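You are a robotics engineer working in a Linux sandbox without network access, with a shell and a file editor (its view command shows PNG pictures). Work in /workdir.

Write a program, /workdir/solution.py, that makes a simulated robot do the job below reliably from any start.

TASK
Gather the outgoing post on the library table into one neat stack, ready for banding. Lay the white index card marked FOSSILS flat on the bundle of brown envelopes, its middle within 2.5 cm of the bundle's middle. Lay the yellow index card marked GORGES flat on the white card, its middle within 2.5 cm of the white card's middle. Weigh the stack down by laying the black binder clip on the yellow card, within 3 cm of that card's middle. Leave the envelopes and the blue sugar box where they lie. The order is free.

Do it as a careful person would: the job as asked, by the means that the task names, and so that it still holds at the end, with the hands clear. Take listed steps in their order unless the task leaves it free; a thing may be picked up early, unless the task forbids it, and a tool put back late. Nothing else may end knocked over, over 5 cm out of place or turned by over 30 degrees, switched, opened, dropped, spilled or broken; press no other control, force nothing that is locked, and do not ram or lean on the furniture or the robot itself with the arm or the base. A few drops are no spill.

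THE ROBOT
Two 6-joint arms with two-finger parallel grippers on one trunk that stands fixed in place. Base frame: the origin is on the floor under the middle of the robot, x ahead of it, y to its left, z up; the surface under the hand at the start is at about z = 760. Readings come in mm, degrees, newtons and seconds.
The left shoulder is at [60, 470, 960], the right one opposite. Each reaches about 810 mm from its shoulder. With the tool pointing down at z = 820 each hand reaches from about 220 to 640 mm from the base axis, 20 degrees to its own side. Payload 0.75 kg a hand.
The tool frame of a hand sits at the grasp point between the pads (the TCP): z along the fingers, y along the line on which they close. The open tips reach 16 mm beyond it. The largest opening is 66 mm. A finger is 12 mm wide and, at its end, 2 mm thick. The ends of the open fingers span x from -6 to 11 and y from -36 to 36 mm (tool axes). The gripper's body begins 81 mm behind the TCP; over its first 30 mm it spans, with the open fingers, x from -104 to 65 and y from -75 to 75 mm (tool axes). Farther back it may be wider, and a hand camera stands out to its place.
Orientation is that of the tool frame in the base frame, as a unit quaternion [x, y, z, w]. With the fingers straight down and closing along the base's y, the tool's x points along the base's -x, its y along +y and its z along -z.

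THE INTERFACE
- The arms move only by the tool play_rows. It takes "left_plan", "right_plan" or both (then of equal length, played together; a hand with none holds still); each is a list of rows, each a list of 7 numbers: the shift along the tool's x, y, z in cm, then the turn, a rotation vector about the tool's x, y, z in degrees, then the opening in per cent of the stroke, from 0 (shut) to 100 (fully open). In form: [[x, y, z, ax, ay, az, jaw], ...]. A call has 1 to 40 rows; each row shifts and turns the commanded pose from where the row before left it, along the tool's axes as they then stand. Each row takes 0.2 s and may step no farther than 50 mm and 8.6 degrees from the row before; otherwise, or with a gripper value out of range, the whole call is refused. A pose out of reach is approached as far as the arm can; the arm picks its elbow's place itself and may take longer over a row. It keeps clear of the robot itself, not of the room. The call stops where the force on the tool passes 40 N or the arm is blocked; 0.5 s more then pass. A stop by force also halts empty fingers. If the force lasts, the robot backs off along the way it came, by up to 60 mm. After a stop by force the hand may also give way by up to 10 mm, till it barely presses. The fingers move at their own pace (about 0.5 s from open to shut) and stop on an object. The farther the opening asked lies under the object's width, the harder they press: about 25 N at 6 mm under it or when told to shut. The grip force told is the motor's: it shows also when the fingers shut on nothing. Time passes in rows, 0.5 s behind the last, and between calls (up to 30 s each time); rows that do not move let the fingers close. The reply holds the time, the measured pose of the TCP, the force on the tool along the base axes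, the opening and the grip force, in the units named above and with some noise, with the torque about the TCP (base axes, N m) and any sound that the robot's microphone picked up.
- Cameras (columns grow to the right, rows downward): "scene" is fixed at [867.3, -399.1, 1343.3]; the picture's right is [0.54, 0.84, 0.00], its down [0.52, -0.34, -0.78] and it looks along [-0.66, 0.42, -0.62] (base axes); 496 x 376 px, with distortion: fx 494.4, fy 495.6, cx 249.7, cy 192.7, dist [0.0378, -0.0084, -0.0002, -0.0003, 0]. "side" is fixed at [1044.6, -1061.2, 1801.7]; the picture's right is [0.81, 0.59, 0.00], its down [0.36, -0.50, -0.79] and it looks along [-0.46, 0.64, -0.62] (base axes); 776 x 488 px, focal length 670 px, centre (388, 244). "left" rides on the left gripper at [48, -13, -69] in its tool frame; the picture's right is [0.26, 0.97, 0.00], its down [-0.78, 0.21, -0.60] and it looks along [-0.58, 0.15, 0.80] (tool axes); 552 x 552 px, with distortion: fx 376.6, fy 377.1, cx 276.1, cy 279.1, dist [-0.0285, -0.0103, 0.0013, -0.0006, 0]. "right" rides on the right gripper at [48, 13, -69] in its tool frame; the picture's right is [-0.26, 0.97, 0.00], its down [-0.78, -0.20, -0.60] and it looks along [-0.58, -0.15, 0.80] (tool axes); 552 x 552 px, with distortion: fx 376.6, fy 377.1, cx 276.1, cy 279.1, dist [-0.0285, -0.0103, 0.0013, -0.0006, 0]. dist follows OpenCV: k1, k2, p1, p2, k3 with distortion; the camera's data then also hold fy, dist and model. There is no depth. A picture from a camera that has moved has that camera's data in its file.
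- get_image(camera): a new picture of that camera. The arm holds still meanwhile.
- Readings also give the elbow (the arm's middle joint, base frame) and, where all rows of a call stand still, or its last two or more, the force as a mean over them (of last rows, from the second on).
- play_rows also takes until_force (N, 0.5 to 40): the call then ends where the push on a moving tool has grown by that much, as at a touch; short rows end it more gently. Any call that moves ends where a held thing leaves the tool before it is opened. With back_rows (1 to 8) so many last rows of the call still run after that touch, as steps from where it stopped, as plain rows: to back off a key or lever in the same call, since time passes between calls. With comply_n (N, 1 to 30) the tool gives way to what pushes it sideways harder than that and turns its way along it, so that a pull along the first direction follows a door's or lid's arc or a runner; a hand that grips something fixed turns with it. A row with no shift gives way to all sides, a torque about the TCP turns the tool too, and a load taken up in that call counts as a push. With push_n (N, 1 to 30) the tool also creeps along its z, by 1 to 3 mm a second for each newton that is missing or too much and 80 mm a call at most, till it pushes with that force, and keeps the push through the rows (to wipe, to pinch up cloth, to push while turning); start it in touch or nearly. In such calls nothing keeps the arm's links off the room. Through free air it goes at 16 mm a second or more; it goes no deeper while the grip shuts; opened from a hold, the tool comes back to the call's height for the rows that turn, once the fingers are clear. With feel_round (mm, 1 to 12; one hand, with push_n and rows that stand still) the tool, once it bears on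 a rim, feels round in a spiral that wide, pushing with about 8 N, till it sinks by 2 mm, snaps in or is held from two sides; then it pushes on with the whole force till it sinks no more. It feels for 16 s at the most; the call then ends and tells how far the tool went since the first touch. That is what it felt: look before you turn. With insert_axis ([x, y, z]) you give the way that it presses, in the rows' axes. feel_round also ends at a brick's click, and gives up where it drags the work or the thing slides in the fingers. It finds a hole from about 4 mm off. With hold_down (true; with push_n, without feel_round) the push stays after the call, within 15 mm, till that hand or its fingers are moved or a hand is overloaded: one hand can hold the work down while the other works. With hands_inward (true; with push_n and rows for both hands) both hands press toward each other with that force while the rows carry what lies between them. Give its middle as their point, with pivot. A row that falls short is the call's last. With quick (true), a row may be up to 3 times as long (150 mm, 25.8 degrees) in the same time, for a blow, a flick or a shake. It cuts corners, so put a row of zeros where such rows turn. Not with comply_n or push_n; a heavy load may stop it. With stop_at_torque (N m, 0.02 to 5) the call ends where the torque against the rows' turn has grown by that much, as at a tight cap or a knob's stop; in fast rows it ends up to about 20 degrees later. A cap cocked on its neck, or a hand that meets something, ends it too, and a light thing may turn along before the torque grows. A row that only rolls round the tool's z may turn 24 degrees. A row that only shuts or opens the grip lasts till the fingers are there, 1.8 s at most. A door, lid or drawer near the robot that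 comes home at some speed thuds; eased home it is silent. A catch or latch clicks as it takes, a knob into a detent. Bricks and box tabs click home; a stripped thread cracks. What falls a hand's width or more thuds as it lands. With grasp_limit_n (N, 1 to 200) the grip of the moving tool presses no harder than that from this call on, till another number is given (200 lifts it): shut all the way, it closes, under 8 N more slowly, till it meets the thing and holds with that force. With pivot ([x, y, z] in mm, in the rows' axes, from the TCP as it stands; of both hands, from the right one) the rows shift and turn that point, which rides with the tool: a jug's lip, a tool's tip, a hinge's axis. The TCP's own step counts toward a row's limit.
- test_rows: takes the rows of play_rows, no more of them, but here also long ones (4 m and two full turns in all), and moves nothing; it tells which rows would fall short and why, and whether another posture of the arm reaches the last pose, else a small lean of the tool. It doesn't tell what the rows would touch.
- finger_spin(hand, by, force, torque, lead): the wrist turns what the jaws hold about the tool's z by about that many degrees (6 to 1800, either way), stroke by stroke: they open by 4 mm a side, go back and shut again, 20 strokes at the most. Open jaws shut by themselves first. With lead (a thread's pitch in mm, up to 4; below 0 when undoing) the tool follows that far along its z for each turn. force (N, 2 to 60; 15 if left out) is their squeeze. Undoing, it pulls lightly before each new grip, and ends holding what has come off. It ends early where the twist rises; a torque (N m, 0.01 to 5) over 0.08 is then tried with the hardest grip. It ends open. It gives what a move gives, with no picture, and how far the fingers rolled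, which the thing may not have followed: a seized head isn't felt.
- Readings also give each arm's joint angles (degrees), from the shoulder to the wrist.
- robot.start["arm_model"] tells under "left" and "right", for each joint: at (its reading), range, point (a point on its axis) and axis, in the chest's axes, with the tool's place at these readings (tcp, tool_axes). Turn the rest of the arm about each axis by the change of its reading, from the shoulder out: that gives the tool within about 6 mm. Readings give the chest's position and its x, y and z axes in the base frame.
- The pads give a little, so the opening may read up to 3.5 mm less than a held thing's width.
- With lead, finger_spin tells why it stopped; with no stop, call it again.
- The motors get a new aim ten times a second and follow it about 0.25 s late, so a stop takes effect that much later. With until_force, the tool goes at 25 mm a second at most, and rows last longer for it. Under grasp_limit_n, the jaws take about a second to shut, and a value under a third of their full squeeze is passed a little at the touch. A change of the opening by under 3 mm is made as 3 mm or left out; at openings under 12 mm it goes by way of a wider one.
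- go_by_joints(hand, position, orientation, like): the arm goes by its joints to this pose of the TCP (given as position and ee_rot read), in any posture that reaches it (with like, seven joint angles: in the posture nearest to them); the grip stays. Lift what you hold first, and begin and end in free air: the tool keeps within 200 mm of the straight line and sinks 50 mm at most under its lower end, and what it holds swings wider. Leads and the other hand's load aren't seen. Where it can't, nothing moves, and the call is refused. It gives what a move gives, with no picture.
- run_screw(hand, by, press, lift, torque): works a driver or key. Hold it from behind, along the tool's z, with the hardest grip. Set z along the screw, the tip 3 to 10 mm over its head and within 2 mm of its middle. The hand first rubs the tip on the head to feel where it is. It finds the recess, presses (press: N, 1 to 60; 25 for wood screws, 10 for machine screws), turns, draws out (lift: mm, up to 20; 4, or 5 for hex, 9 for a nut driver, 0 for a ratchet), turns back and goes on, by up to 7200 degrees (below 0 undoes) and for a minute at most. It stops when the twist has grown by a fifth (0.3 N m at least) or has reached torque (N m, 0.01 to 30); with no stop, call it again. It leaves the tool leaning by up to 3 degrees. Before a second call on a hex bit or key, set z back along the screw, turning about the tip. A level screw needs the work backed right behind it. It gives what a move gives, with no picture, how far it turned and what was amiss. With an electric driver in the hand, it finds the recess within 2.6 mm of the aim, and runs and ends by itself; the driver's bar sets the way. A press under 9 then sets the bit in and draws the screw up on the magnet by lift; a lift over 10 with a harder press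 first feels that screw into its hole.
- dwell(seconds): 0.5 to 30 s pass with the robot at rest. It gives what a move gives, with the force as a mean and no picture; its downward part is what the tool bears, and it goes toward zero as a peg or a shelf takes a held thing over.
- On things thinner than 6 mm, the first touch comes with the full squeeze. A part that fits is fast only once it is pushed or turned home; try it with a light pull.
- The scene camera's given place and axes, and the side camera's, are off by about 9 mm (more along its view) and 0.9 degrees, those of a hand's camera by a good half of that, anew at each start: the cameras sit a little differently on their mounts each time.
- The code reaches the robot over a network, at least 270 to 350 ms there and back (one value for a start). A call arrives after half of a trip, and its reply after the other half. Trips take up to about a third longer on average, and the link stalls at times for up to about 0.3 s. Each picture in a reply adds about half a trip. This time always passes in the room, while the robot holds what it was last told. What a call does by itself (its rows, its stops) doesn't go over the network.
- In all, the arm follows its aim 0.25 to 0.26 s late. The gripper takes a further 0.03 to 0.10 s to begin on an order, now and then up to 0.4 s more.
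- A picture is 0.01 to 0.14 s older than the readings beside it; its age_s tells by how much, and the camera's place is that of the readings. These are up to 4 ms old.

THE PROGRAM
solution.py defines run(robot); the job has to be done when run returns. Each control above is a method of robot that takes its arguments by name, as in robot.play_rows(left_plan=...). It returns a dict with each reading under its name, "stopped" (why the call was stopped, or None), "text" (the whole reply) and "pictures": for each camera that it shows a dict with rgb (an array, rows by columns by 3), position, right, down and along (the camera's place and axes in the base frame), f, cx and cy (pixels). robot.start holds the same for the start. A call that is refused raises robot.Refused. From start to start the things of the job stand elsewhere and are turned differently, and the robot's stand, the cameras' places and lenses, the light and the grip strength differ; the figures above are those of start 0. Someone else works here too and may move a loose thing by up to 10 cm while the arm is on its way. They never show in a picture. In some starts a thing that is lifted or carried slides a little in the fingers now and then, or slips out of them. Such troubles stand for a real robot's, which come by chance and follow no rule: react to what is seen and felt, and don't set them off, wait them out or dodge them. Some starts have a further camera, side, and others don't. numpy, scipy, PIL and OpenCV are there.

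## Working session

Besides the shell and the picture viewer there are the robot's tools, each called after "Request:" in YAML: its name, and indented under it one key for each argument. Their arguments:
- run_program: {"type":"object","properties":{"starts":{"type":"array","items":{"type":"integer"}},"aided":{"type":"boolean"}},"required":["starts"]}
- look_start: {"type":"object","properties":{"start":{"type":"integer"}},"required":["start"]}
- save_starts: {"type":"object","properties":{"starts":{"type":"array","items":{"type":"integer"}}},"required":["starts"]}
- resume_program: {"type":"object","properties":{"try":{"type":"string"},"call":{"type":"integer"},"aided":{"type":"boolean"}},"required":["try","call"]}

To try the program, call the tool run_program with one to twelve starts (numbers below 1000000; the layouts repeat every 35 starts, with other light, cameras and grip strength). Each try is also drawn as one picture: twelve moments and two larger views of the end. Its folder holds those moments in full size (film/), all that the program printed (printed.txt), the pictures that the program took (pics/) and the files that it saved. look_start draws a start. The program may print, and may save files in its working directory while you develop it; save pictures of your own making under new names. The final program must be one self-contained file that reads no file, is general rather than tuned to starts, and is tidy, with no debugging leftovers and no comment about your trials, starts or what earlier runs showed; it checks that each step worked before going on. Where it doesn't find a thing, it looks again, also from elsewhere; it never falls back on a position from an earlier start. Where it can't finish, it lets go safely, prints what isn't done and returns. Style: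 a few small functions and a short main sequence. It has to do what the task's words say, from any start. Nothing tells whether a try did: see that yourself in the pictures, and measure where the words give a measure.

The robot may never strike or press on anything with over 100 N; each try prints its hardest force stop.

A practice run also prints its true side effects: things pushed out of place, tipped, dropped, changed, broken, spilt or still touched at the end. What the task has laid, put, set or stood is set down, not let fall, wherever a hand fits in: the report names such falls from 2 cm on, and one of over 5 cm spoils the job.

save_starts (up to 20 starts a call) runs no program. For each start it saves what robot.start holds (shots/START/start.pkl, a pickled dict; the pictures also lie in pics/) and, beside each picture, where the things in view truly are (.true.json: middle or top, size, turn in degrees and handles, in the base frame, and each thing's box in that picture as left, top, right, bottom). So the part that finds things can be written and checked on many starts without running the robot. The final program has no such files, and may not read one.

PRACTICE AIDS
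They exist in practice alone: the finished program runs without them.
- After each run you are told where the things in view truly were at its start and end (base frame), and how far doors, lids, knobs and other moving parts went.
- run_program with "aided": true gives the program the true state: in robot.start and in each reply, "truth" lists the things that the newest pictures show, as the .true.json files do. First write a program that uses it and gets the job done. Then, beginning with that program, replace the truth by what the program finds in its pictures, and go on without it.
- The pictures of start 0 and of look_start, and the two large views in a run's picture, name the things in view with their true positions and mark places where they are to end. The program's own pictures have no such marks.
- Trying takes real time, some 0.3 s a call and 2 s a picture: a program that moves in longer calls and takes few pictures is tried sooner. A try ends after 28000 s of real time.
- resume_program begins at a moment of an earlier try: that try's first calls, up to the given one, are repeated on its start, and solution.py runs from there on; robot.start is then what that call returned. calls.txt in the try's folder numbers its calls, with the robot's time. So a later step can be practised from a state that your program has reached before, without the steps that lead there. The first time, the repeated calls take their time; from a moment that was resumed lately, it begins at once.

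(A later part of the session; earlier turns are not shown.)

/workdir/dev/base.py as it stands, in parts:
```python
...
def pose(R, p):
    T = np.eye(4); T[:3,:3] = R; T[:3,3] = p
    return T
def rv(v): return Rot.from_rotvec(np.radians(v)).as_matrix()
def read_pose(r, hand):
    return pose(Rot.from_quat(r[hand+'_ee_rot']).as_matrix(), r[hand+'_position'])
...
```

View /workdir/runs/003_start0/film.png

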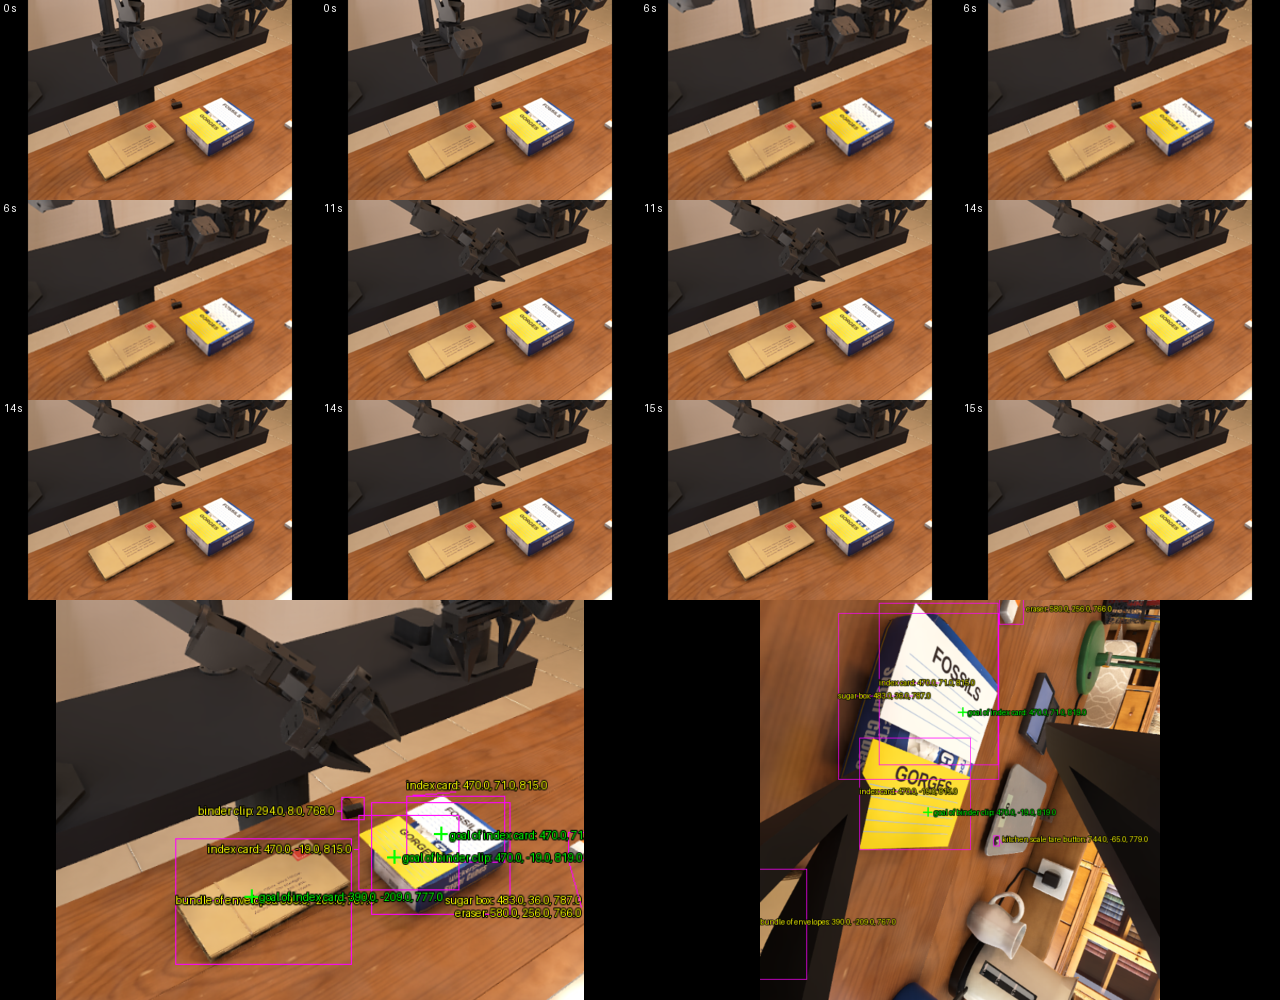

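```bash
cd /workdir; cat > dev/tools.py <<'E'
import numpy as np, cv2, json, pickle, os, glob
from PIL import Image
IDS=sorted(int(d) for d in os.listdir('/workdir/shots'))
def start(i): return pickle.load(open(f'/workdir/shots/{i}/start.pkl','rb'))
def things(i):
    T={}
    for f in glob.glob(f'/workdir/shots/{i}/pics/*.true.json'):
        for th in json.load(open(f))['things']: T[(th['name'],tuple(th['centre']))]=th
    out={}
    cards=sorted([t for t in T.values() if t['name']=='index card'],key=lambda t:t['centre'][1])
    out['yellow'],out['white']=cards
    for t in T.values():
        for k,n in dict(bundle='bundle of envelopes',clip='binder clip',box='sugar box').items():
            if t['name']==n: out[k]=t
    if 'box' not in out:
        a=np.radians(cards[0]['yaw']); c=np.array(cards[0]['centre'])+[13*np.cos(a)-55*np.sin(a),13*np.sin(a)+55*np.cos(a),-28]
        out['box']=dict(centre=list(c),yaw=cards[0]['yaw']-90,size=[170,112,54])
    return out
def loadpic(path):
    d=json.load(open(path[:-4]+'.json'))
    d={k:(np.array(v) if isinstance(v,list) else v) for k,v in d.items()}
    d['rgb']=np.array(Image.open(path).convert('RGB'))
    return d
def proj(p,P):
    Q=(np.asarray(P,float)-p['position'])@np.c_[p['right'],p['down'],p['along']]
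    x,y=Q[...,0]/Q[...,2],Q[...,1]/Q[...,2]
    k1,k2,p1,p2,_=p.get('dist',[0]*5); r=x*x+y*y; g=1+k1*r+k2*r*r
    return np.stack([p['f']*(x*g+2*p1*x*y+p2*(r+2*x*x))+p['cx'],p.get('fy',p['f'])*(y*g+p1*(r+2*y*y)+2*p2*x*y)+p['cy']],-1)
def sheet(ims,cols,path,scale=1):
    h=max(i.shape[0] for i in ims); w=max(i.shape[1] for i in ims)
    M=np.zeros((h*((len(ims)+cols-1)//cols),w*cols,3),np.uint8)
    for j,i in enumerate(ims):
        if i.ndim==2: i=np.dstack([i]*3)
        M[j//cols*h:j//cols*h+i.shape[0],j%cols*w:j%cols*w+i.shape[1]]=i
    if scale!=1: M=cv2.resize(M,None,fx=scale,fy=scale,interpolation=cv2.INTER_AREA if scale<1 else cv2.INTER_CUBIC)
    Image.fromarray(M).save(path)
E
cat > dev/col.py <<'E'
from tools import *
for i in IDS:
    s=start(i); T=things(i)
    for c in ['scene']:
        p=s['pictures'][c]; line=f'{i:2d} {c:5s}'
        for k in ['white','yellow','bundle','table']:
            t=T['bundle' if k=='table' else k]; a=np.radians(t['yaw'])
            g=np.mgrid[-.3:.3:15j,-.25:.25:15j].reshape(2,-1).T*t['size'][:2]
            if k=='table': g=g*4
            P=np.c_[g@np.array([[np.cos(a),np.sin(a)],[-np.sin(a),np.cos(a)]])+t['centre'][:2],np.full(len(g),t['centre'][2]+t['size'][2]/2)]
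            uv=np.round(proj(p,P)).astype(int); ok=(uv>=0).all(1)&(uv<p['rgb'].shape[1::-1]).all(1)
            col=np.median(p['rgb'][uv[ok,1],uv[ok,0]],0)
            line+=f' | {k} {col[0]:3.0f} {col[1]:3.0f} {col[2]:3.0f} g/r {col[1]/col[0]:.2f} b/r {col[2]/col[0]:.2f}'
        print(line)
E
cd dev; python3 col.py; python3 -c "
from tools import *
sheet([start(i)['pictures']['right']['rgb'] for i in [1,2,3,4,5,7,8,9,12,13,15,16,21,28,44,48]],4,'/tmp/a.png',0.75)"
```

```text
 0 scene | white 246 245 244 g/r 1.00 b/r 0.99 | yellow 244 218  72 g/r 0.89 b/r 0.30 | bundle 209 163 106 g/r 0.78 b/r 0.51 | table 155  92  49 g/r 0.59 b/r 0.32
 1 scene | white 244 239 229 g/r 0.98 b/r 0.94 | yellow 251 228  83 g/r 0.91 b/r 0.33 | bundle 238 185 112 g/r 0.78 b/r 0.47 | table 179 105  55 g/r 0.59 b/r 0.31
 2 scene | white 250 246 235 g/r 0.98 b/r 0.94 | yellow 245 214  62 g/r 0.87 b/r 0.25 | bundle 191 141  84 g/r 0.74 b/r 0.44 | table 140  79  44 g/r 0.56 b/r 0.31
 3 scene | white 252 255 255 g/r 1.01 b/r 1.01 | yellow 250 236  77 g/r 0.94 b/r 0.31 | bundle 225 186 125 g/r 0.83 b/r 0.56 | table 174 111  65 g/r 0.64 b/r 0.37
 4 scene | white 252 255 255 g/r 1.01 b/r 1.01 | yellow 251 254 141 g/r 1.01 b/r 0.56 | bundle 219 188 132 g/r 0.86 b/r 0.60 | table 174 108  63 g/r 0.62 b/r 0.36
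 5 scene | white 255 254 239 g/r 1.00 b/r 0.94 | yellow 254 241  73 g/r 0.95 b/r 0.29 | bundle 211 166 104 g/r 0.79 b/r 0.49 | table 160  94  47 g/r 0.59 b/r 0.29
 6 scene | white 251 253 254 g/r 1.01 b/r 1.01 | yellow 248 250 194 g/r 1.01 b/r 0.78 | bundle 238 198 131 g/r 0.83 b/r 0.55 | table 197 121  68 g/r 0.61 b/r 0.35
 7 scene | white 255 255 255 g/r 1.00 b/r 1.00 | yellow 254 253 115 g/r 1.00 b/r 0.45 | bundle 243 207 139 g/r 0.85 b/r 0.57 | table 182 112  60 g/r 0.62 b/r 0.33
 8 scene | white 254 254 254 g/r 1.00 b/r 1.00 | yellow 255 254 144 g/r 1.00 b/r 0.56 | bundle 248 203 132 g/r 0.82 b/r 0.53 | table 200 129  75 g/r 0.65 b/r 0.38
 9 scene | white 229 219 206 g/r 0.96 b/r 0.90 | yellow 227 191  43 g/r 0.84 b/r 0.19 | bundle 190 142  87 g/r 0.75 b/r 0.46 | table 136  87  55 g/r 0.64 b/r 0.40
10 scene | white 255 255 255 g/r 1.00 b/r 1.00 | yellow 255 243  86 g/r 0.95 b/r 0.34 | bundle 236 184 113 g/r 0.78 b/r 0.48 | table 195 115  57 g/r 0.59 b/r 0.29
11 scene | white 255 254 254 g/r 1.00 b/r 1.00 | yellow 255 249 106 g/r 0.98 b/r 0.42 | bundle 225 180 121 g/r 0.80 b/r 0.54 | table 174 104  57 g/r 0.60 b/r 0.33
12 scene | white 254 255 253 g/r 1.00 b/r 1.00 | yellow 254 253 148 g/r 1.00 b/r 0.58 | bundle 247 202 134 g/r 0.82 b/r 0.54 | table 201 122  66 g/r 0.61 b/r 0.33
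13 scene | white 220 228 231 g/r 1.04 b/r 1.05 | yellow 212 197  42 g/r 0.93 b/r 0.20 | bundle 179 151  99 g/r 0.84 b/r 0.55 | table 121  79  46 g/r 0.65 b/r 0.38
14 scene | white 255 255 255 g/r 1.00 b/r 1.00 | yellow 255 253  85 g/r 0.99 b/r 0.33 | bundle 238 190 122 g/r 0.80 b/r 0.51 | table 182 112  60 g/r 0.61 b/r 0.33
15 scene | white 255 255 255 g/r 1.00 b/r 1.00 | yellow 255 254 101 g/r 1.00 b/r 0.40 | bundle 221 175 114 g/r 0.79 b/r 0.52 | table 175 107  58 g/r 0.61 b/r 0.33
16 scene | white 235 233 226 g/r 0.99 b/r 0.96 | yellow 235 210  57 g/r 0.89 b/r 0.24 | bundle 174 138  91 g/r 0.79 b/r 0.52 | table 123  75  45 g/r 0.61 b/r 0.37
17 scene | white 254 254 254 g/r 1.00 b/r 1.00 | yellow 255 254 116 g/r 1.00 b/r 0.45 | bundle 233 186 122 g/r 0.80 b/r 0.52 | table 183 108  58 g/r 0.59 b/r 0.32
18 scene | white 241 244 237 g/r 1.01 b/r 0.98 | yellow 243 223  72 g/r 0.92 b/r 0.30 | bundle 182 144  92 g/r 0.79 b/r 0.51 | table 136  82  43 g/r 0.60 b/r 0.32
19 scene | white 255 255 255 g/r 1.00 b/r 1.00 | yellow 255 253  94 g/r 0.99 b/r 0.37 | bundle 251 200 128 g/r 0.80 b/r 0.51 | table 175 102  52 g/r 0.58 b/r 0.30
20 scene | white 251 235 213 g/r 0.94 b/r 0.85 | yellow 251 217  54 g/r 0.86 b/r 0.22 | bundle 188 141  84 g/r 0.75 b/r 0.45 | table 133  74  35 g/r 0.56 b/r 0.26
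21 scene | white 205 195 184 g/r 0.95 b/r 0.90 | yellow 239 207  63 g/r 0.87 b/r 0.26 | bundle 177 134  84 g/r 0.76 b/r 0.47 | table 139  84  46 g/r 0.60 b/r 0.33
22 scene | white 254 254 247 g/r 1.00 b/r 0.97 | yellow 253 230  65 g/r 0.91 b/r 0.26 | bundle 228 187 119 g/r 0.82 b/r 0.52 | table 156  93  49 g/r 0.60 b/r 0.31
23 scene | white 255 255 255 g/r 1.00 b/r 1.00 | yellow 255 255 149 g/r 1.00 b/r 0.58 | bundle 255 218 138 g/r 0.85 b/r 0.54 | table 189 112  56 g/r 0.59 b/r 0.30
24 scene | white 255 255 254 g/r 1.00 b/r 1.00 | yellow 255 254 141 g/r 1.00 b/r 0.55 | bundle 250 203 125 g/r 0.81 b/r 0.50 | table 183 110  53 g/r 0.60 b/r 0.29
25 scene | white 255 255 255 g/r 1.00 b/r 1.00 | yellow 255 255 186 g/r 1.00 b/r 0.73 | bundle 249 205 136 g/r 0.82 b/r 0.55 | table 208 127  68 g/r 0.61 b/r 0.33
26 scene | white 248 236 223 g/r 0.95 b/r 0.90 | yellow 242 204  53 g/r 0.84 b/r 0.22 | bundle 201 151  92 g/r 0.75 b/r 0.46 | table 144  84  43 g/r 0.58 b/r 0.30
27 scene | white 255 255 255 g/r 1.00 b/r 1.00 | yellow 255 253 106 g/r 0.99 b/r 0.42 | bundle 236 180 109 g/r 0.76 b/r 0.46 | table 181 103  52 g/r 0.57 b/r 0.29
28 scene | white 253 252 253 g/r 1.00 b/r 1.00 | yellow 251 244 105 g/r 0.97 b/r 0.42 | bundle 222 180 116 g/r 0.81 b/r 0.52 | table 168  99  50 g/r 0.59 b/r 0.30
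29 scene | white 255 254 254 g/r 1.00 b/r 1.00 | yellow 254 242  92 g/r 0.95 b/r 0.36 | bundle 248 199 126 g/r 0.80 b/r 0.51 | table 188 109  55 g/r 0.58 b/r 0.29
30 scene | white 230 227 213 g/r 0.99 b/r 0.93 | yellow 229 207  78 g/r 0.90 b/r 0.34 | bundle 203 154  91 g/r 0.76 b/r 0.45 | table 148  85  42 g/r 0.57 b/r 0.28
31 scene | white 235 233 233 g/r 0.99 b/r 0.99 | yellow 236 224  95 g/r 0.95 b/r 0.40 | bundle 233 187 117 g/r 0.80 b/r 0.50 | table 166  95  47 g/r 0.57 b/r 0.28
32 scene | white 232 234 225 g/r 1.01 b/r 0.97 | yellow 229 208  63 g/r 0.91 b/r 0.28 | bundle 187 145  85 g/r 0.78 b/r 0.45 | table 140  81  37 g/r 0.58 b/r 0.26
33 scene | white 251 254 255 g/r 1.01 b/r 1.02 | yellow 249 241 101 g/r 0.97 b/r 0.41 | bundle 232 193 128 g/r 0.83 b/r 0.55 | table 173 106  60 g/r 0.61 b/r 0.35
34 scene | white 255 254 235 g/r 1.00 b/r 0.92 | yellow 255 228  69 g/r 0.89 b/r 0.27 | bundle 249 189 109 g/r 0.76 b/r 0.44 | table 175  96  44 g/r 0.55 b/r 0.25
35 scene | white 254 255 255 g/r 1.00 b/r 1.00 | yellow 254 247 103 g/r 0.97 b/r 0.41 | bundle 209 171 120 g/r 0.82 b/r 0.57 | table 166 105  63 g/r 0.63 b/r 0.38
39 scene | white 255 253 244 g/r 0.99 b/r 0.96 | yellow 253 228  69 g/r 0.90 b/r 0.27 | bundle 184 148  99 g/r 0.80 b/r 0.54 | table 143  88  50 g/r 0.62 b/r 0.35
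44 scene | white 189 192 188 g/r 1.02 b/r 0.99 | yellow 190 167  36 g/r 0.88 b/r 0.19 | bundle 153 124  78 g/r 0.81 b/r 0.51 | table 102  64  36 g/r 0.63 b/r 0.35
45 scene | white 227 228 225 g/r 1.00 b/r 0.99 | yellow 224 205  69 g/r 0.92 b/r 0.31 | bundle 157 129  88 g/r 0.82 b/r 0.56 | table 138  89  52 g/r 0.64 b/r 0.38
48 scene | white 243 255 253 g/r 1.05 b/r 1.04 | yellow 235 220  51 g/r 0.94 b/r 0.22 | bundle 190 159 105 g/r 0.84 b/r 0.55 | table 124  81  53 g/r 0.65 b/r 0.43
```

View /tmp/a.png

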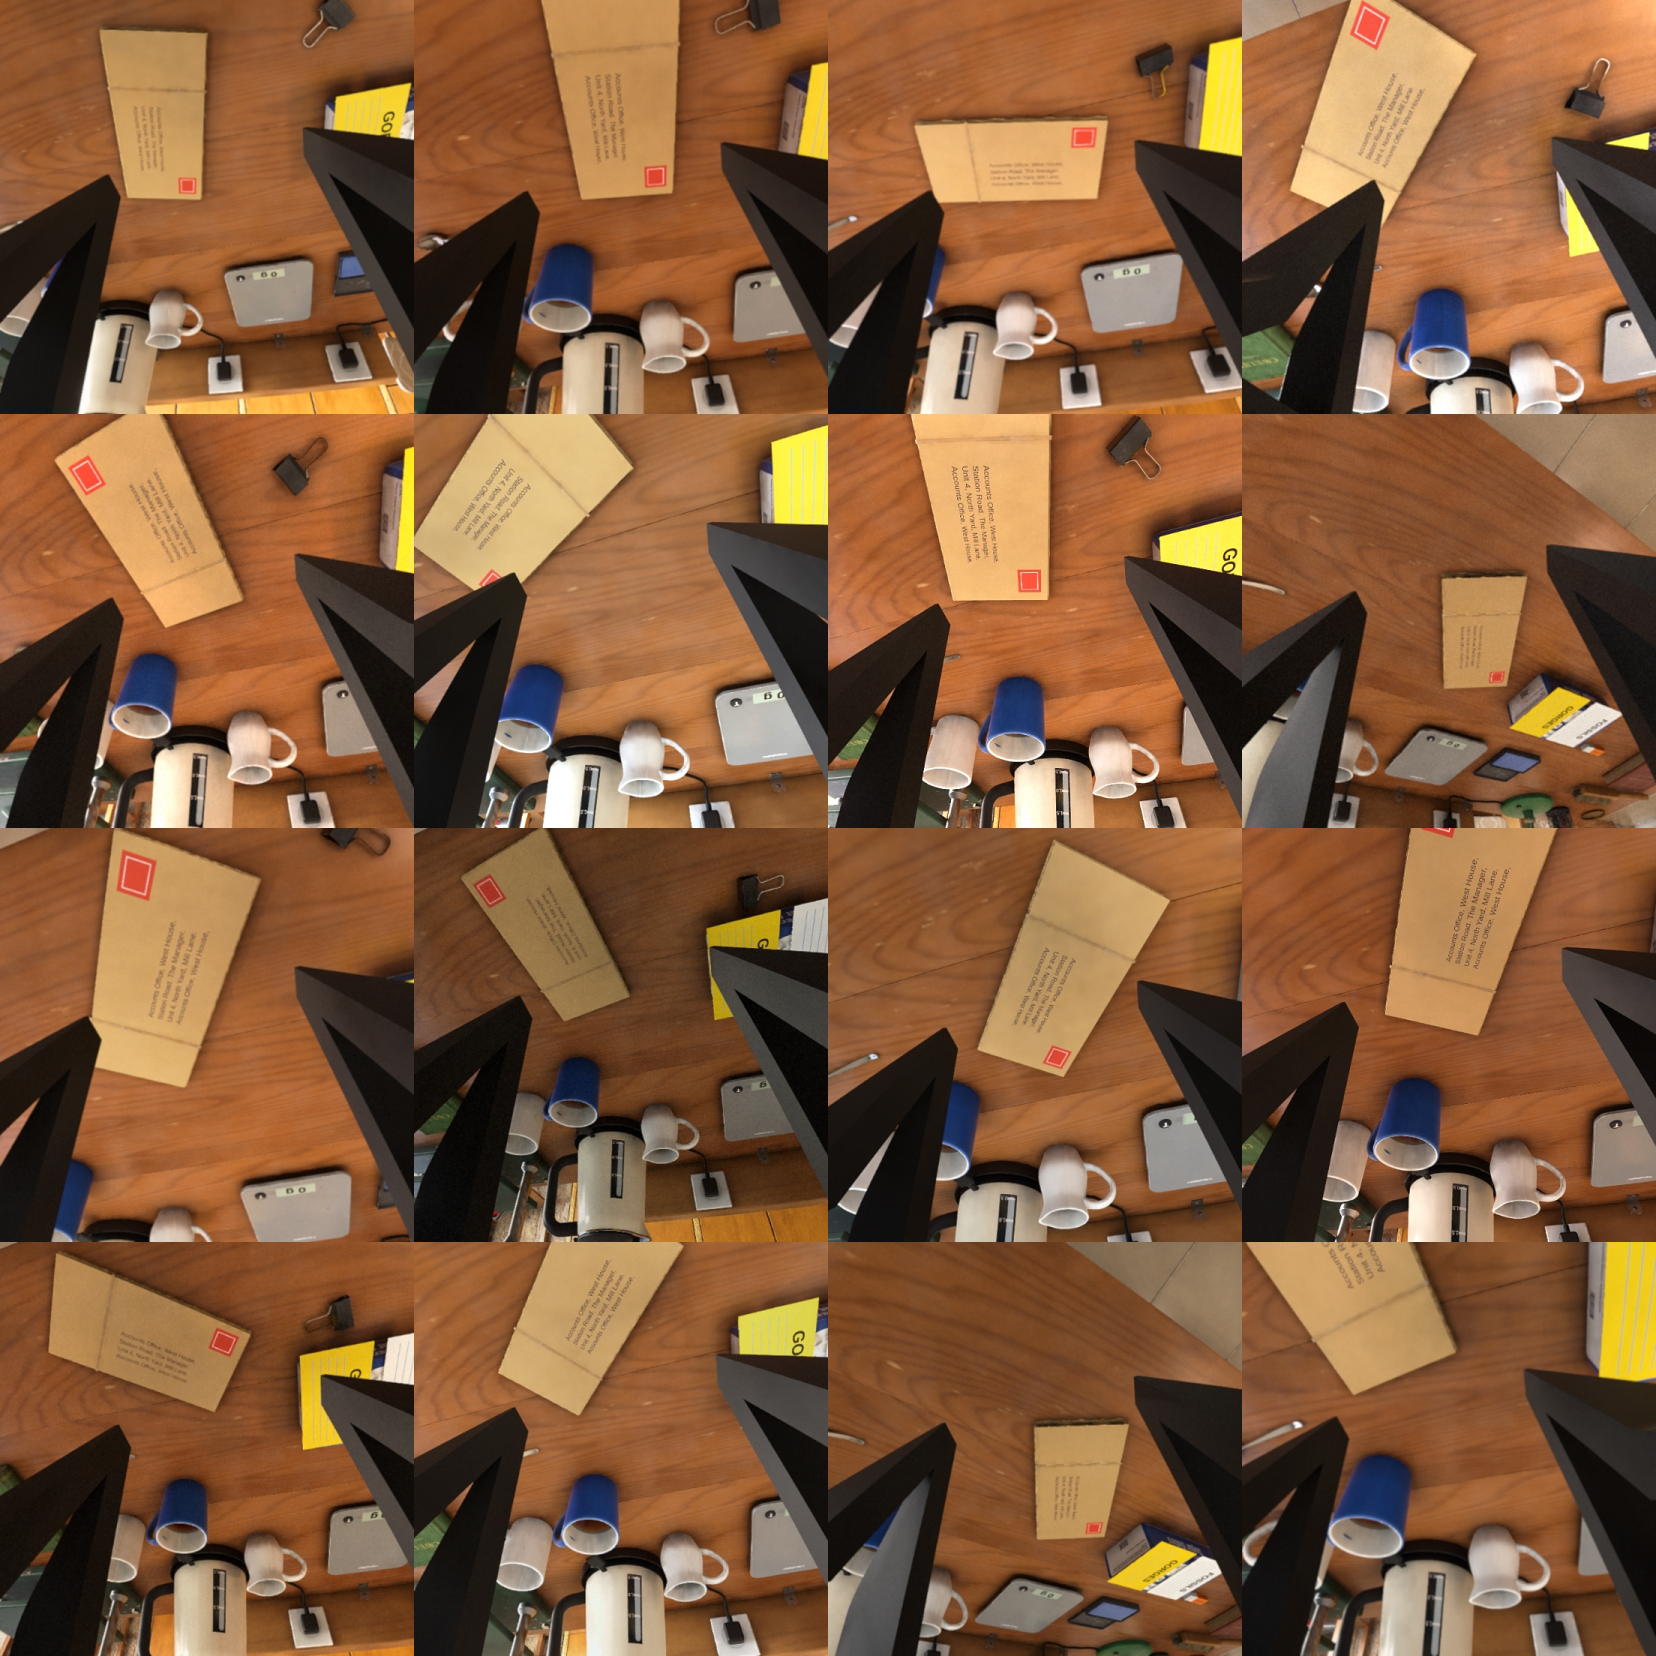

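```bash
cd /workdir/dev; cat > vis0.py <<'E'
import numpy as np, cv2
from scipy.spatial.transform import Rotation as Rot
from scipy.optimize import least_squares
from scipy import ndimage
from base import pose, rv, read_pose
def inv(T): return np.linalg.inv(T)
def app(T,P): return np.asarray(P,float)@T[:3,:3].T+T[:3,3]
def step(v): return pose(rv(v[3:]),v[:3])
def flat(x,y,z,yaw): return pose(rv([0,0,yaw]),[x,y,z])
class View:
    def __init__(s,p):
        s.rgb=p['rgb'].astype(np.float32); s.p=p
        s.T=pose(Rot.from_matrix(np.c_[p['right'],p['down'],p['along']]).as_matrix(),p['position'])
        s.f=np.array([p['f'],p.get('fy',p['f'])]); s.c=np.array([p['cx'],p['cy']]); s.dist=p.get('dist',np.zeros(5))
        r,g,b=cv2.GaussianBlur(s.rgb,(0,0),0.7).transpose(2,0,1)
        top=np.maximum(r,np.maximum(g,b))+1
        hue=(g-b)/np.maximum(r-b,8); sat=(top-np.minimum(b,np.minimum(r,g)))/top
        s.m=dict(yellow=(hue>0.74)&(sat>0.18)&(g>110)&(r>0.85*g),white=(sat<0.2)&(top>140),bundle=(hue>0.5)&(hue<0.74)&(sat>0.3)&(sat<0.65)&(top>70))
    def px(s,Q):
        z=np.maximum(Q[...,2],1); x,y=Q[...,0]/z,Q[...,1]/z
        k1,k2,p1,p2,_=s.dist; r=np.minimum(x*x+y*y,2); g=1+k1*r+k2*r*r
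        return np.stack([x*g+2*p1*x*y+p2*(r+2*x*x),y*g+p1*(r+2*y*y)+2*p2*x*y],-1)*s.f+s.c
    def at(s,im,uv):
        uv=uv.astype(np.float32)
        return cv2.remap(im,uv[...,0],uv[...,1],cv2.INTER_LINEAR,borderMode=cv2.BORDER_CONSTANT,borderValue=(np.nan,)*3)
def outline(size,n=24):
    L,W=size[0]/2,size[1]/2; t=np.linspace(-.92,.92,n)[:,None]
    P=[];N=[]
    for nx,ny in[(1,0),(0,1),(-1,0),(0,-1)]:
        P.append(np.array([nx*L,ny*W,0])+t*np.array([-ny*L,nx*W,0])); N.append(np.tile([nx,ny,0],(n,1)))
    return np.vstack(P),np.vstack(N).astype(float)
def find_edges(v,X,name,size,reach):
    P,N=outline(size); uv=v.px(app(X,P)); tn=v.px(app(X,P+np.cross([0,0,1],N)))-uv
    n=np.c_[tn[:,1],-tn[:,0]]; n/=np.linalg.norm(n,axis=1)[:,None]; n*=np.sign(((v.px(app(X,P+N))-uv)*n).sum(1))[:,None]
    t=np.arange(-reach-6,reach+6.01,.5); S=uv[:,None]+t[None,:,None]*n[:,None]
    m=v.at(v.m[name].astype(np.float32),S); c=v.at(v.rgb,S)
    k=np.r_[np.ones(10),0,-np.ones(10)]/10
    sc=np.nan_to_num(ndimage.correlate1d(m,k,axis=1,mode='nearest'))-0.002*np.abs(t); sc[:,:12]=sc[:,-12:]=-1
    i=sc.argmax(1); a=np.arange(len(i)); ok=sc[a,i]>0.55
    w=c[a[:,None],i[:,None]+np.arange(-7,8)]
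    cin,cout=w[:,:3].mean(1),w[:,-3:].mean(1); d=cin-cout
    fr=np.clip(((w-cout[:,None])*d[:,None]).sum(2)/((d*d).sum(1)[:,None]+1e-6),0,1)
    off=t[i]+(fr.sum(1)-7.5)*.5
    ok&=np.isfinite(off)
    return P[ok],(uv+off[:,None]*n)[ok],n[ok]
def fit_cam(v,objs,sig=(20,4)):
    x=np.zeros(6)
    for reach in(40,25,12,6,3):
        C=inv(v.T@step(x)); E=[(T,*find_edges(v,C@T,n,s,reach)) for n,T,s in objs]
        def res(x):
            C=inv(v.T@step(x))
            e=np.concatenate([((v.px(app(C@T,P))-uv)*n).sum(1) for T,P,uv,n in E])
            s=max(reach/6,0.7)
            return np.r_[np.sign(e)*np.sqrt(np.log1p((e/s)**2)),x[:3]/sig[0],x[3:]/sig[1]]
        x=least_squares(res,x).x
    C=inv(v.T@step(x)); e=np.concatenate([((v.px(app(C@T,P))-uv)*n).sum(1) for T,P,uv,n in E])
    return v.T@step(x),e,E
def draw(v,Tc,objs,E=()):
    im=v.p['rgb'].copy()
    for n,T,s in objs:
        for u in v.px(app(inv(Tc)@T,outline(s,40)[0])): cv2.circle(im,tuple(np.clip(np.round(u),-9999,9999).astype(int).tolist()),0,(255,0,255),-1)
    for T,P,uv,n in E:
        for u in uv: cv2.circle(im,tuple(np.round(u).astype(int).tolist()),1,(0,255,0),-1)
    return im
def true_objs(T):
    return [(k,flat(*T[k]['centre'][:2],dict(bundle=774,white=815.5,yellow=815.5)[k],T[k]['yaw']),dict(bundle=(222,112),white=(127,76),yellow=(127,76))[k]) for k in['bundle','white','yellow']]
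def diff(A,B): return np.round(np.r_[A[:3,3]-B[:3,3],np.degrees(Rot.from_matrix(A[:3,:3]@B[:3,:3].T).as_rotvec())],1)
E
cat > t1.py <<'E'
from tools import *; from vis0 import *
np.set_printoptions(suppress=True,linewidth=200)
ims=[]
for i in IDS[:24]:
    s=start(i); O=true_objs(things(i))
    v=View(s['pictures']['right']); Tc,e,E=fit_cam(v,O)
    H=read_pose(s,'right'); M=inv(H)@v.T
    print(i,len(e),(abs(e)<1.5).sum(),np.round(np.median(abs(e)),2),'cam',diff(Tc,v.T),'tcp',diff(Tc@inv(M),H)[:3])
    ims.append(draw(v,Tc,O,E))
O=true_objs(things(0))
for n in['007','010','015']:
    v=View(loadpic(f'../runs/003_start0/pics/{n}_right.png')); Tc,e,E=fit_cam(v,O)
    print(n,len(e),(abs(e)<1.5).sum(),np.round(np.median(abs(e)),2),'cam',diff(Tc,v.T),'tcp',diff(Tc@inv(M),v.T@inv(M))[:3])
    ims.insert(0,draw(v,Tc,O,E))
sheet(ims[:6],3,'/tmp/a.png')
E
python3 t1.py
```

```text
0 105 94 0.16 cam [ 2.9  4.3  2.1 -2.  -0.2 -1.6] tcp [2.8 0.6 2.8]
1 139 133 0.26 cam [-7.6 10.4 -4.6 -0.4 -4.   2.9] tcp [-2.3 12.4 -1. ]
2 83 83 0.25 cam [-5.1 11.5 -2.4 -0.3 -1.8  2.3] tcp [-2.4 13.1 -0.8]
3 125 107 0.32 cam [-5.9  9.9 -7.6 -0.1 -2.6  1. ] tcp [-2.6 10.7 -5.3]
4 117 112 0.13 cam [ 0.  -7.5 18.4  1.9  4.9 -0.7] tcp [-6.3 -5.6 14.1]
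5 112 109 0.3 cam [ 0.1  5.5  6.3 -2.   0.2 -1.8] tcp [-0.7  1.5  6.7]
6 44 44 0.1 cam [  3.3   5.1 -13.6  -1.   -3.6  -2. ] tcp [  7.    2.3 -10.3]
7 87 81 0.26 cam [ 8.4  1.   5.  -0.8  0.1 -3.3] tcp [ 7.3 -2.7  5.1]
8 86 82 0.22 cam [-7.3 10.4 -3.1 -1.4 -2.4 -2. ] tcp [-5.   7.1 -0.8]
9 280 264 0.2 cam [ 5.3  3.2  2.6  1.5 -2.  -0.1] tcp [7.6 5.  4. ]
10 180 171 0.4 cam [-7.7  9.8  6.7  2.6 -0.4  2. ] tcp [-6.9 14.5  6.6]
11 100 98 0.31 cam [11.1 -2.5 -0.3  0.1  2.2  2.2] tcp [ 8.9 -0.6 -2.1]
12 89 88 0.15 cam [ 6.5  1.4 -2.   2.   4.1 -1. ] tcp [ 1.2  3.1 -5.6]
13 165 158 0.24 cam [-5.5  9.5 -3.1 -1.  -5.  -0.9] tcp [0.1 7.5 1.6]
14 137 137 0.43 cam [  2.2   5.6 -11.5  -4.7  -4.4   5.9] tcp [ 8.7  5.3 -6.5]
15 96 96 0.16 cam [-3.9 -0.6  2.1  0.6  2.2 -1.2] tcp [-6.9 -0.8  0.2]
16 67 67 0.16 cam [ 8.5 -6.1 -4.3 -1.2  0.7 -0.1] tcp [ 7.6 -7.6 -4.6]
17 110 102 0.35 cam [-5.6 13.9  2.4 -3.7 -1.8 -0.9] tcp [-3.8  8.8  4.9]
18 117 106 0.45 cam [-5.3  3.6 13.5  2.7  2.8 -4.5] tcp [-9.8  3.4 10.7]
19 57 56 0.21 cam [ 4.9  4.  -1.  -2.2  1.4  3.2] tcp [ 4.   3.9 -1.6]
20 112 112 0.25 cam [ -3.2  -0.3 -10.7  -1.2  -2.5   1.1] tcp [-0.1 -0.8 -8.4]
21 183 182 0.28 cam [-2.   5.1 -5.9 -1.7 -0.9  1.5] tcp [-0.6  4.3 -4.7]
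22 85 70 0.17 cam [ 7.7 -3.3  7.4 -0.6  0.1  6.2] tcp [8.8 1.2 7.4]
23 142 141 0.23 cam [-0.6  2.5 -6.9 -2.5 -0.8  3.8] tcp [ 1.3  2.8 -5.6]
007 177 175 0.19 cam [ 3.8  6.  -1.5 -2.4 -0.2 -2.1] tcp [ 3.5  1.4 -0.7]
010 158 155 0.08 cam [ 7.4  2.   1.3  0.1 -0.3 -2. ] tcp [ 7.6 -0.4  1.7]
015 161 157 0.1 cam [ 7.5  2.1  1.2  0.1 -0.4 -2. ] tcp [ 7.7 -0.3  1.7]
```

View /tmp/a.png

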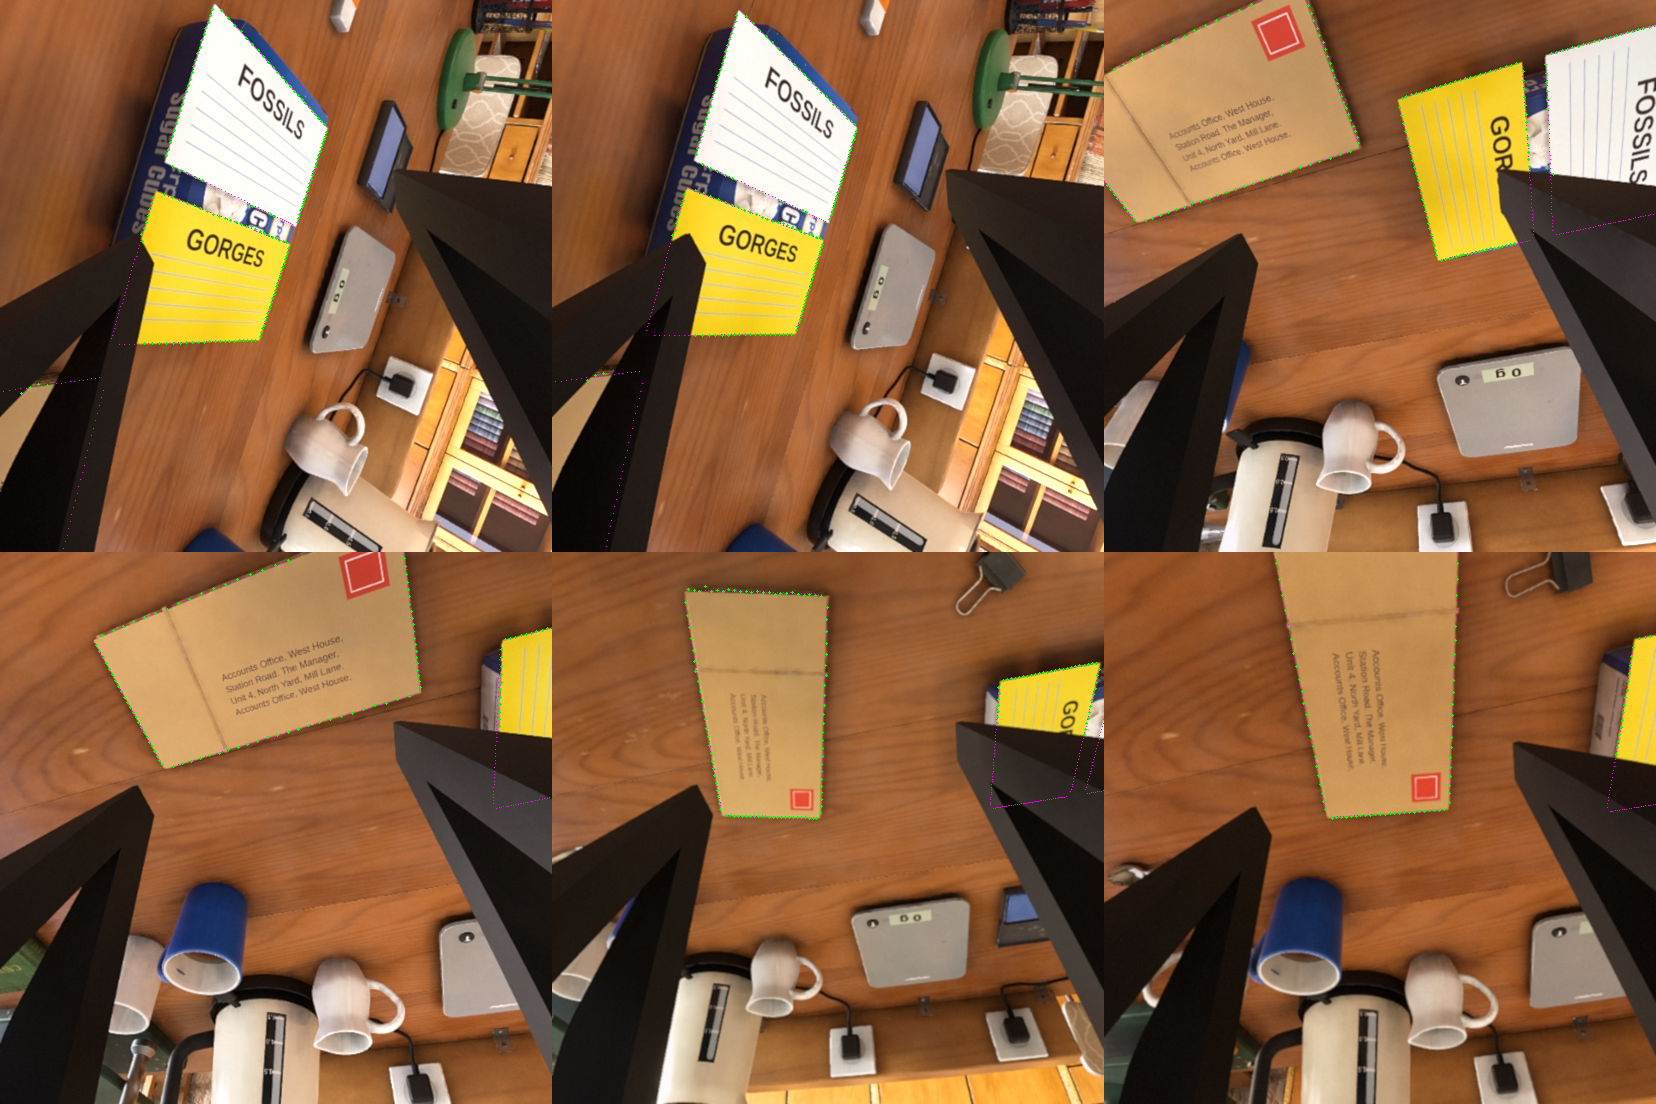

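```bash
cd /workdir/dev; cat > t2.py <<'E'
from tools import *; from vis0 import *
np.set_printoptions(suppress=True,linewidth=200,precision=2)
# lines of the finger silhouettes near the tips, in normalised camera coordinates
def tip_corners(v,M,sy):
    dark=(cv2.GaussianBlur(v.rgb,(0,0),.7)[...,0]<0.62*np.median(v.rgb[:150,:,0])).astype(np.uint8)
    g=v.px(app(inv(M),[[0,33*sy,16]]))[0]
    cs,_=cv2.findContours(dark,cv2.RETR_EXTERNAL,cv2.CHAIN_APPROX_NONE)
    cs=[c[:,0] for c in cs if len(c)>500]
    c=min(cs,key=lambda c:np.linalg.norm(c-g,axis=1).min()); k=np.linalg.norm(c-g,axis=1).argmin()
    seg=np.roll(c,-k+110,0)[:220]
    ap=cv2.approxPolyDP(seg[:,None],2.0,False)[:,0]
    if len(ap)!=4: return None
    idx=[np.where((seg==a).all(1))[0][0] for a in ap]
    L=[]
    K=np.array([[v.f[0],0,v.c[0]],[0,v.f[1],v.c[1]],[0,0,1]])
    for a,b in zip(idx,idx[1:]):
        if b-a<12: return None
        q=cv2.undistortPoints(seg[a+3:b-2].astype(float)[:,None],K,v.dist)[:,0]
        m=q.mean(0); d=np.linalg.svd(q-m)[2][0]; L.append(np.cross([*m,1],[*(m+d),1]))
    c1=np.cross(L[0],L[1]); c2=np.cross(L[1],L[2]); c1=c1[:2]/c1[2]; c2=c2[:2]/c2[2]
    e=cv2.undistortPoints(seg[[0,-1]].astype(float)[:,None],K,v.dist)[:,0]
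    d1=e[0]-c1; d2=e[1]-c2
    return np.r_[c1,c2,d1/np.linalg.norm(d1),d2/np.linalg.norm(d2)]
R={};MM={}
for hand in['right','left']:
  for sy in(-1,1):
    A=[]
    for i in IDS:
        s=start(i); v=View(s['pictures'][hand]); M=inv(read_pose(s,hand))@v.T; MM.setdefault(hand,[]).append(M)
        try: r=tip_corners(v,M,sy)
        except Exception: r=None
        if r is not None: A.append(r)
    A=np.array(A); m=np.median(A,0); A=A[np.abs(A-m).max(1)<0.12]; R[hand,sy]=A.mean(0)
    print(hand,sy,len(A),np.round(A.mean(0),3).tolist(),np.round(A.std(0),3).tolist())
for h in MM:
    print(h,np.std(MM[h],0).max()); MM[h]=np.mean(MM[h],0); print(MM[h].round(4).tolist())
for (h,sy),r in R.items():
    M=MM[h]
    for c in(r[:2],r[2:4]):
        d=M[:3,:3]@[*c,1]
        print(h,sy,'z=16:',M[:3,3]+d*(16-M[2,3])/d[2],' |y|=33:',M[:3,3]+d*(33*sy-M[1,3])/d[1])
pickle.dump((R,MM),open('fing.pkl','wb'))
s=start(0)
sheet([cv2.resize((255*(s['pictures'][h]['rgb']/255.)**.5).astype(np.uint8)[130:330,a:a+200],None,fx=2.5,fy=2.5,interpolation=cv2.INTER_CUBIC) for h,a in[('right',40),('right',340),('left',300)]],3,'/tmp/a.png')
E
python3 t2.py
```

```text
right -1 7 [-0.288, -0.027, -0.331, -0.108, -0.185, 0.983, -0.864, 0.503] [0.027, 0.022, 0.032, 0.023, 0.02, 0.004, 0.011, 0.02]
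right 1 2 [0.314, -0.358, 0.322, -0.249, 1.0, -0.007, 0.482, 0.876] [0.008, 0.005, 0.009, 0.005, 0.0, 0.005, 0.01, 0.005]
left -1 2 [-0.319, -0.204, -0.311, -0.306, -0.465, 0.885, -0.998, 0.056] [0.023, 0.003, 0.022, 0.007, 0.021, 0.011, 0.002, 0.036]
left 1 6 [0.346, -0.115, 0.3, -0.031, 0.875, 0.484, 0.203, 0.979] [0.026, 0.038, 0.026, 0.035, 0.013, 0.024, 0.014, 0.003]
right 0.15961543110872434
[[-0.256, -0.7757, -0.5768, 47.9755], [0.9667, -0.2053, -0.1528, 12.5514], [0.0001, -0.5967, 0.8025, -68.8184], [0.0, 0.0, 0.0, 1.0]]
left 0.1587387035869356
[[0.2561, -0.7758, -0.5766, 47.7804], [0.9666, 0.2053, 0.1532, -14.709], [-0.0005, -0.5966, 0.8025, -69.5501], [0.0, 0.0, 0.0, 1.0]]
right -1 z=16: [ -1.96 -31.49  16.  ]  |y|=33: [ -3.67 -33.    18.9 ]
right -1 z=16: [  8.04 -31.49  16.  ]  |y|=33: [  6.67 -33.    18.92]
right 1 z=16: [16.31 31.28 16.  ]  |y|=33: [13.4  33.   23.79]
right 1 z=16: [ 6.41 31.24 16.  ]  |y|=33: [ 2.49 33.   24.  ]
left -1 z=16: [  1.49 -32.92  16.  ]  |y|=33: [  1.28 -33.    16.38]
left -1 z=16: [ 11.41 -32.92  16.  ]  |y|=33: [ 11.26 -33.    16.36]
left 1 z=16: [ 8.61 30.84 16.  ]  |y|=33: [ 6.75 33.   20.05]
left 1 z=16: [-1.78 30.86 16.  ]  |y|=33: [-4.11 33.   20.02]
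```

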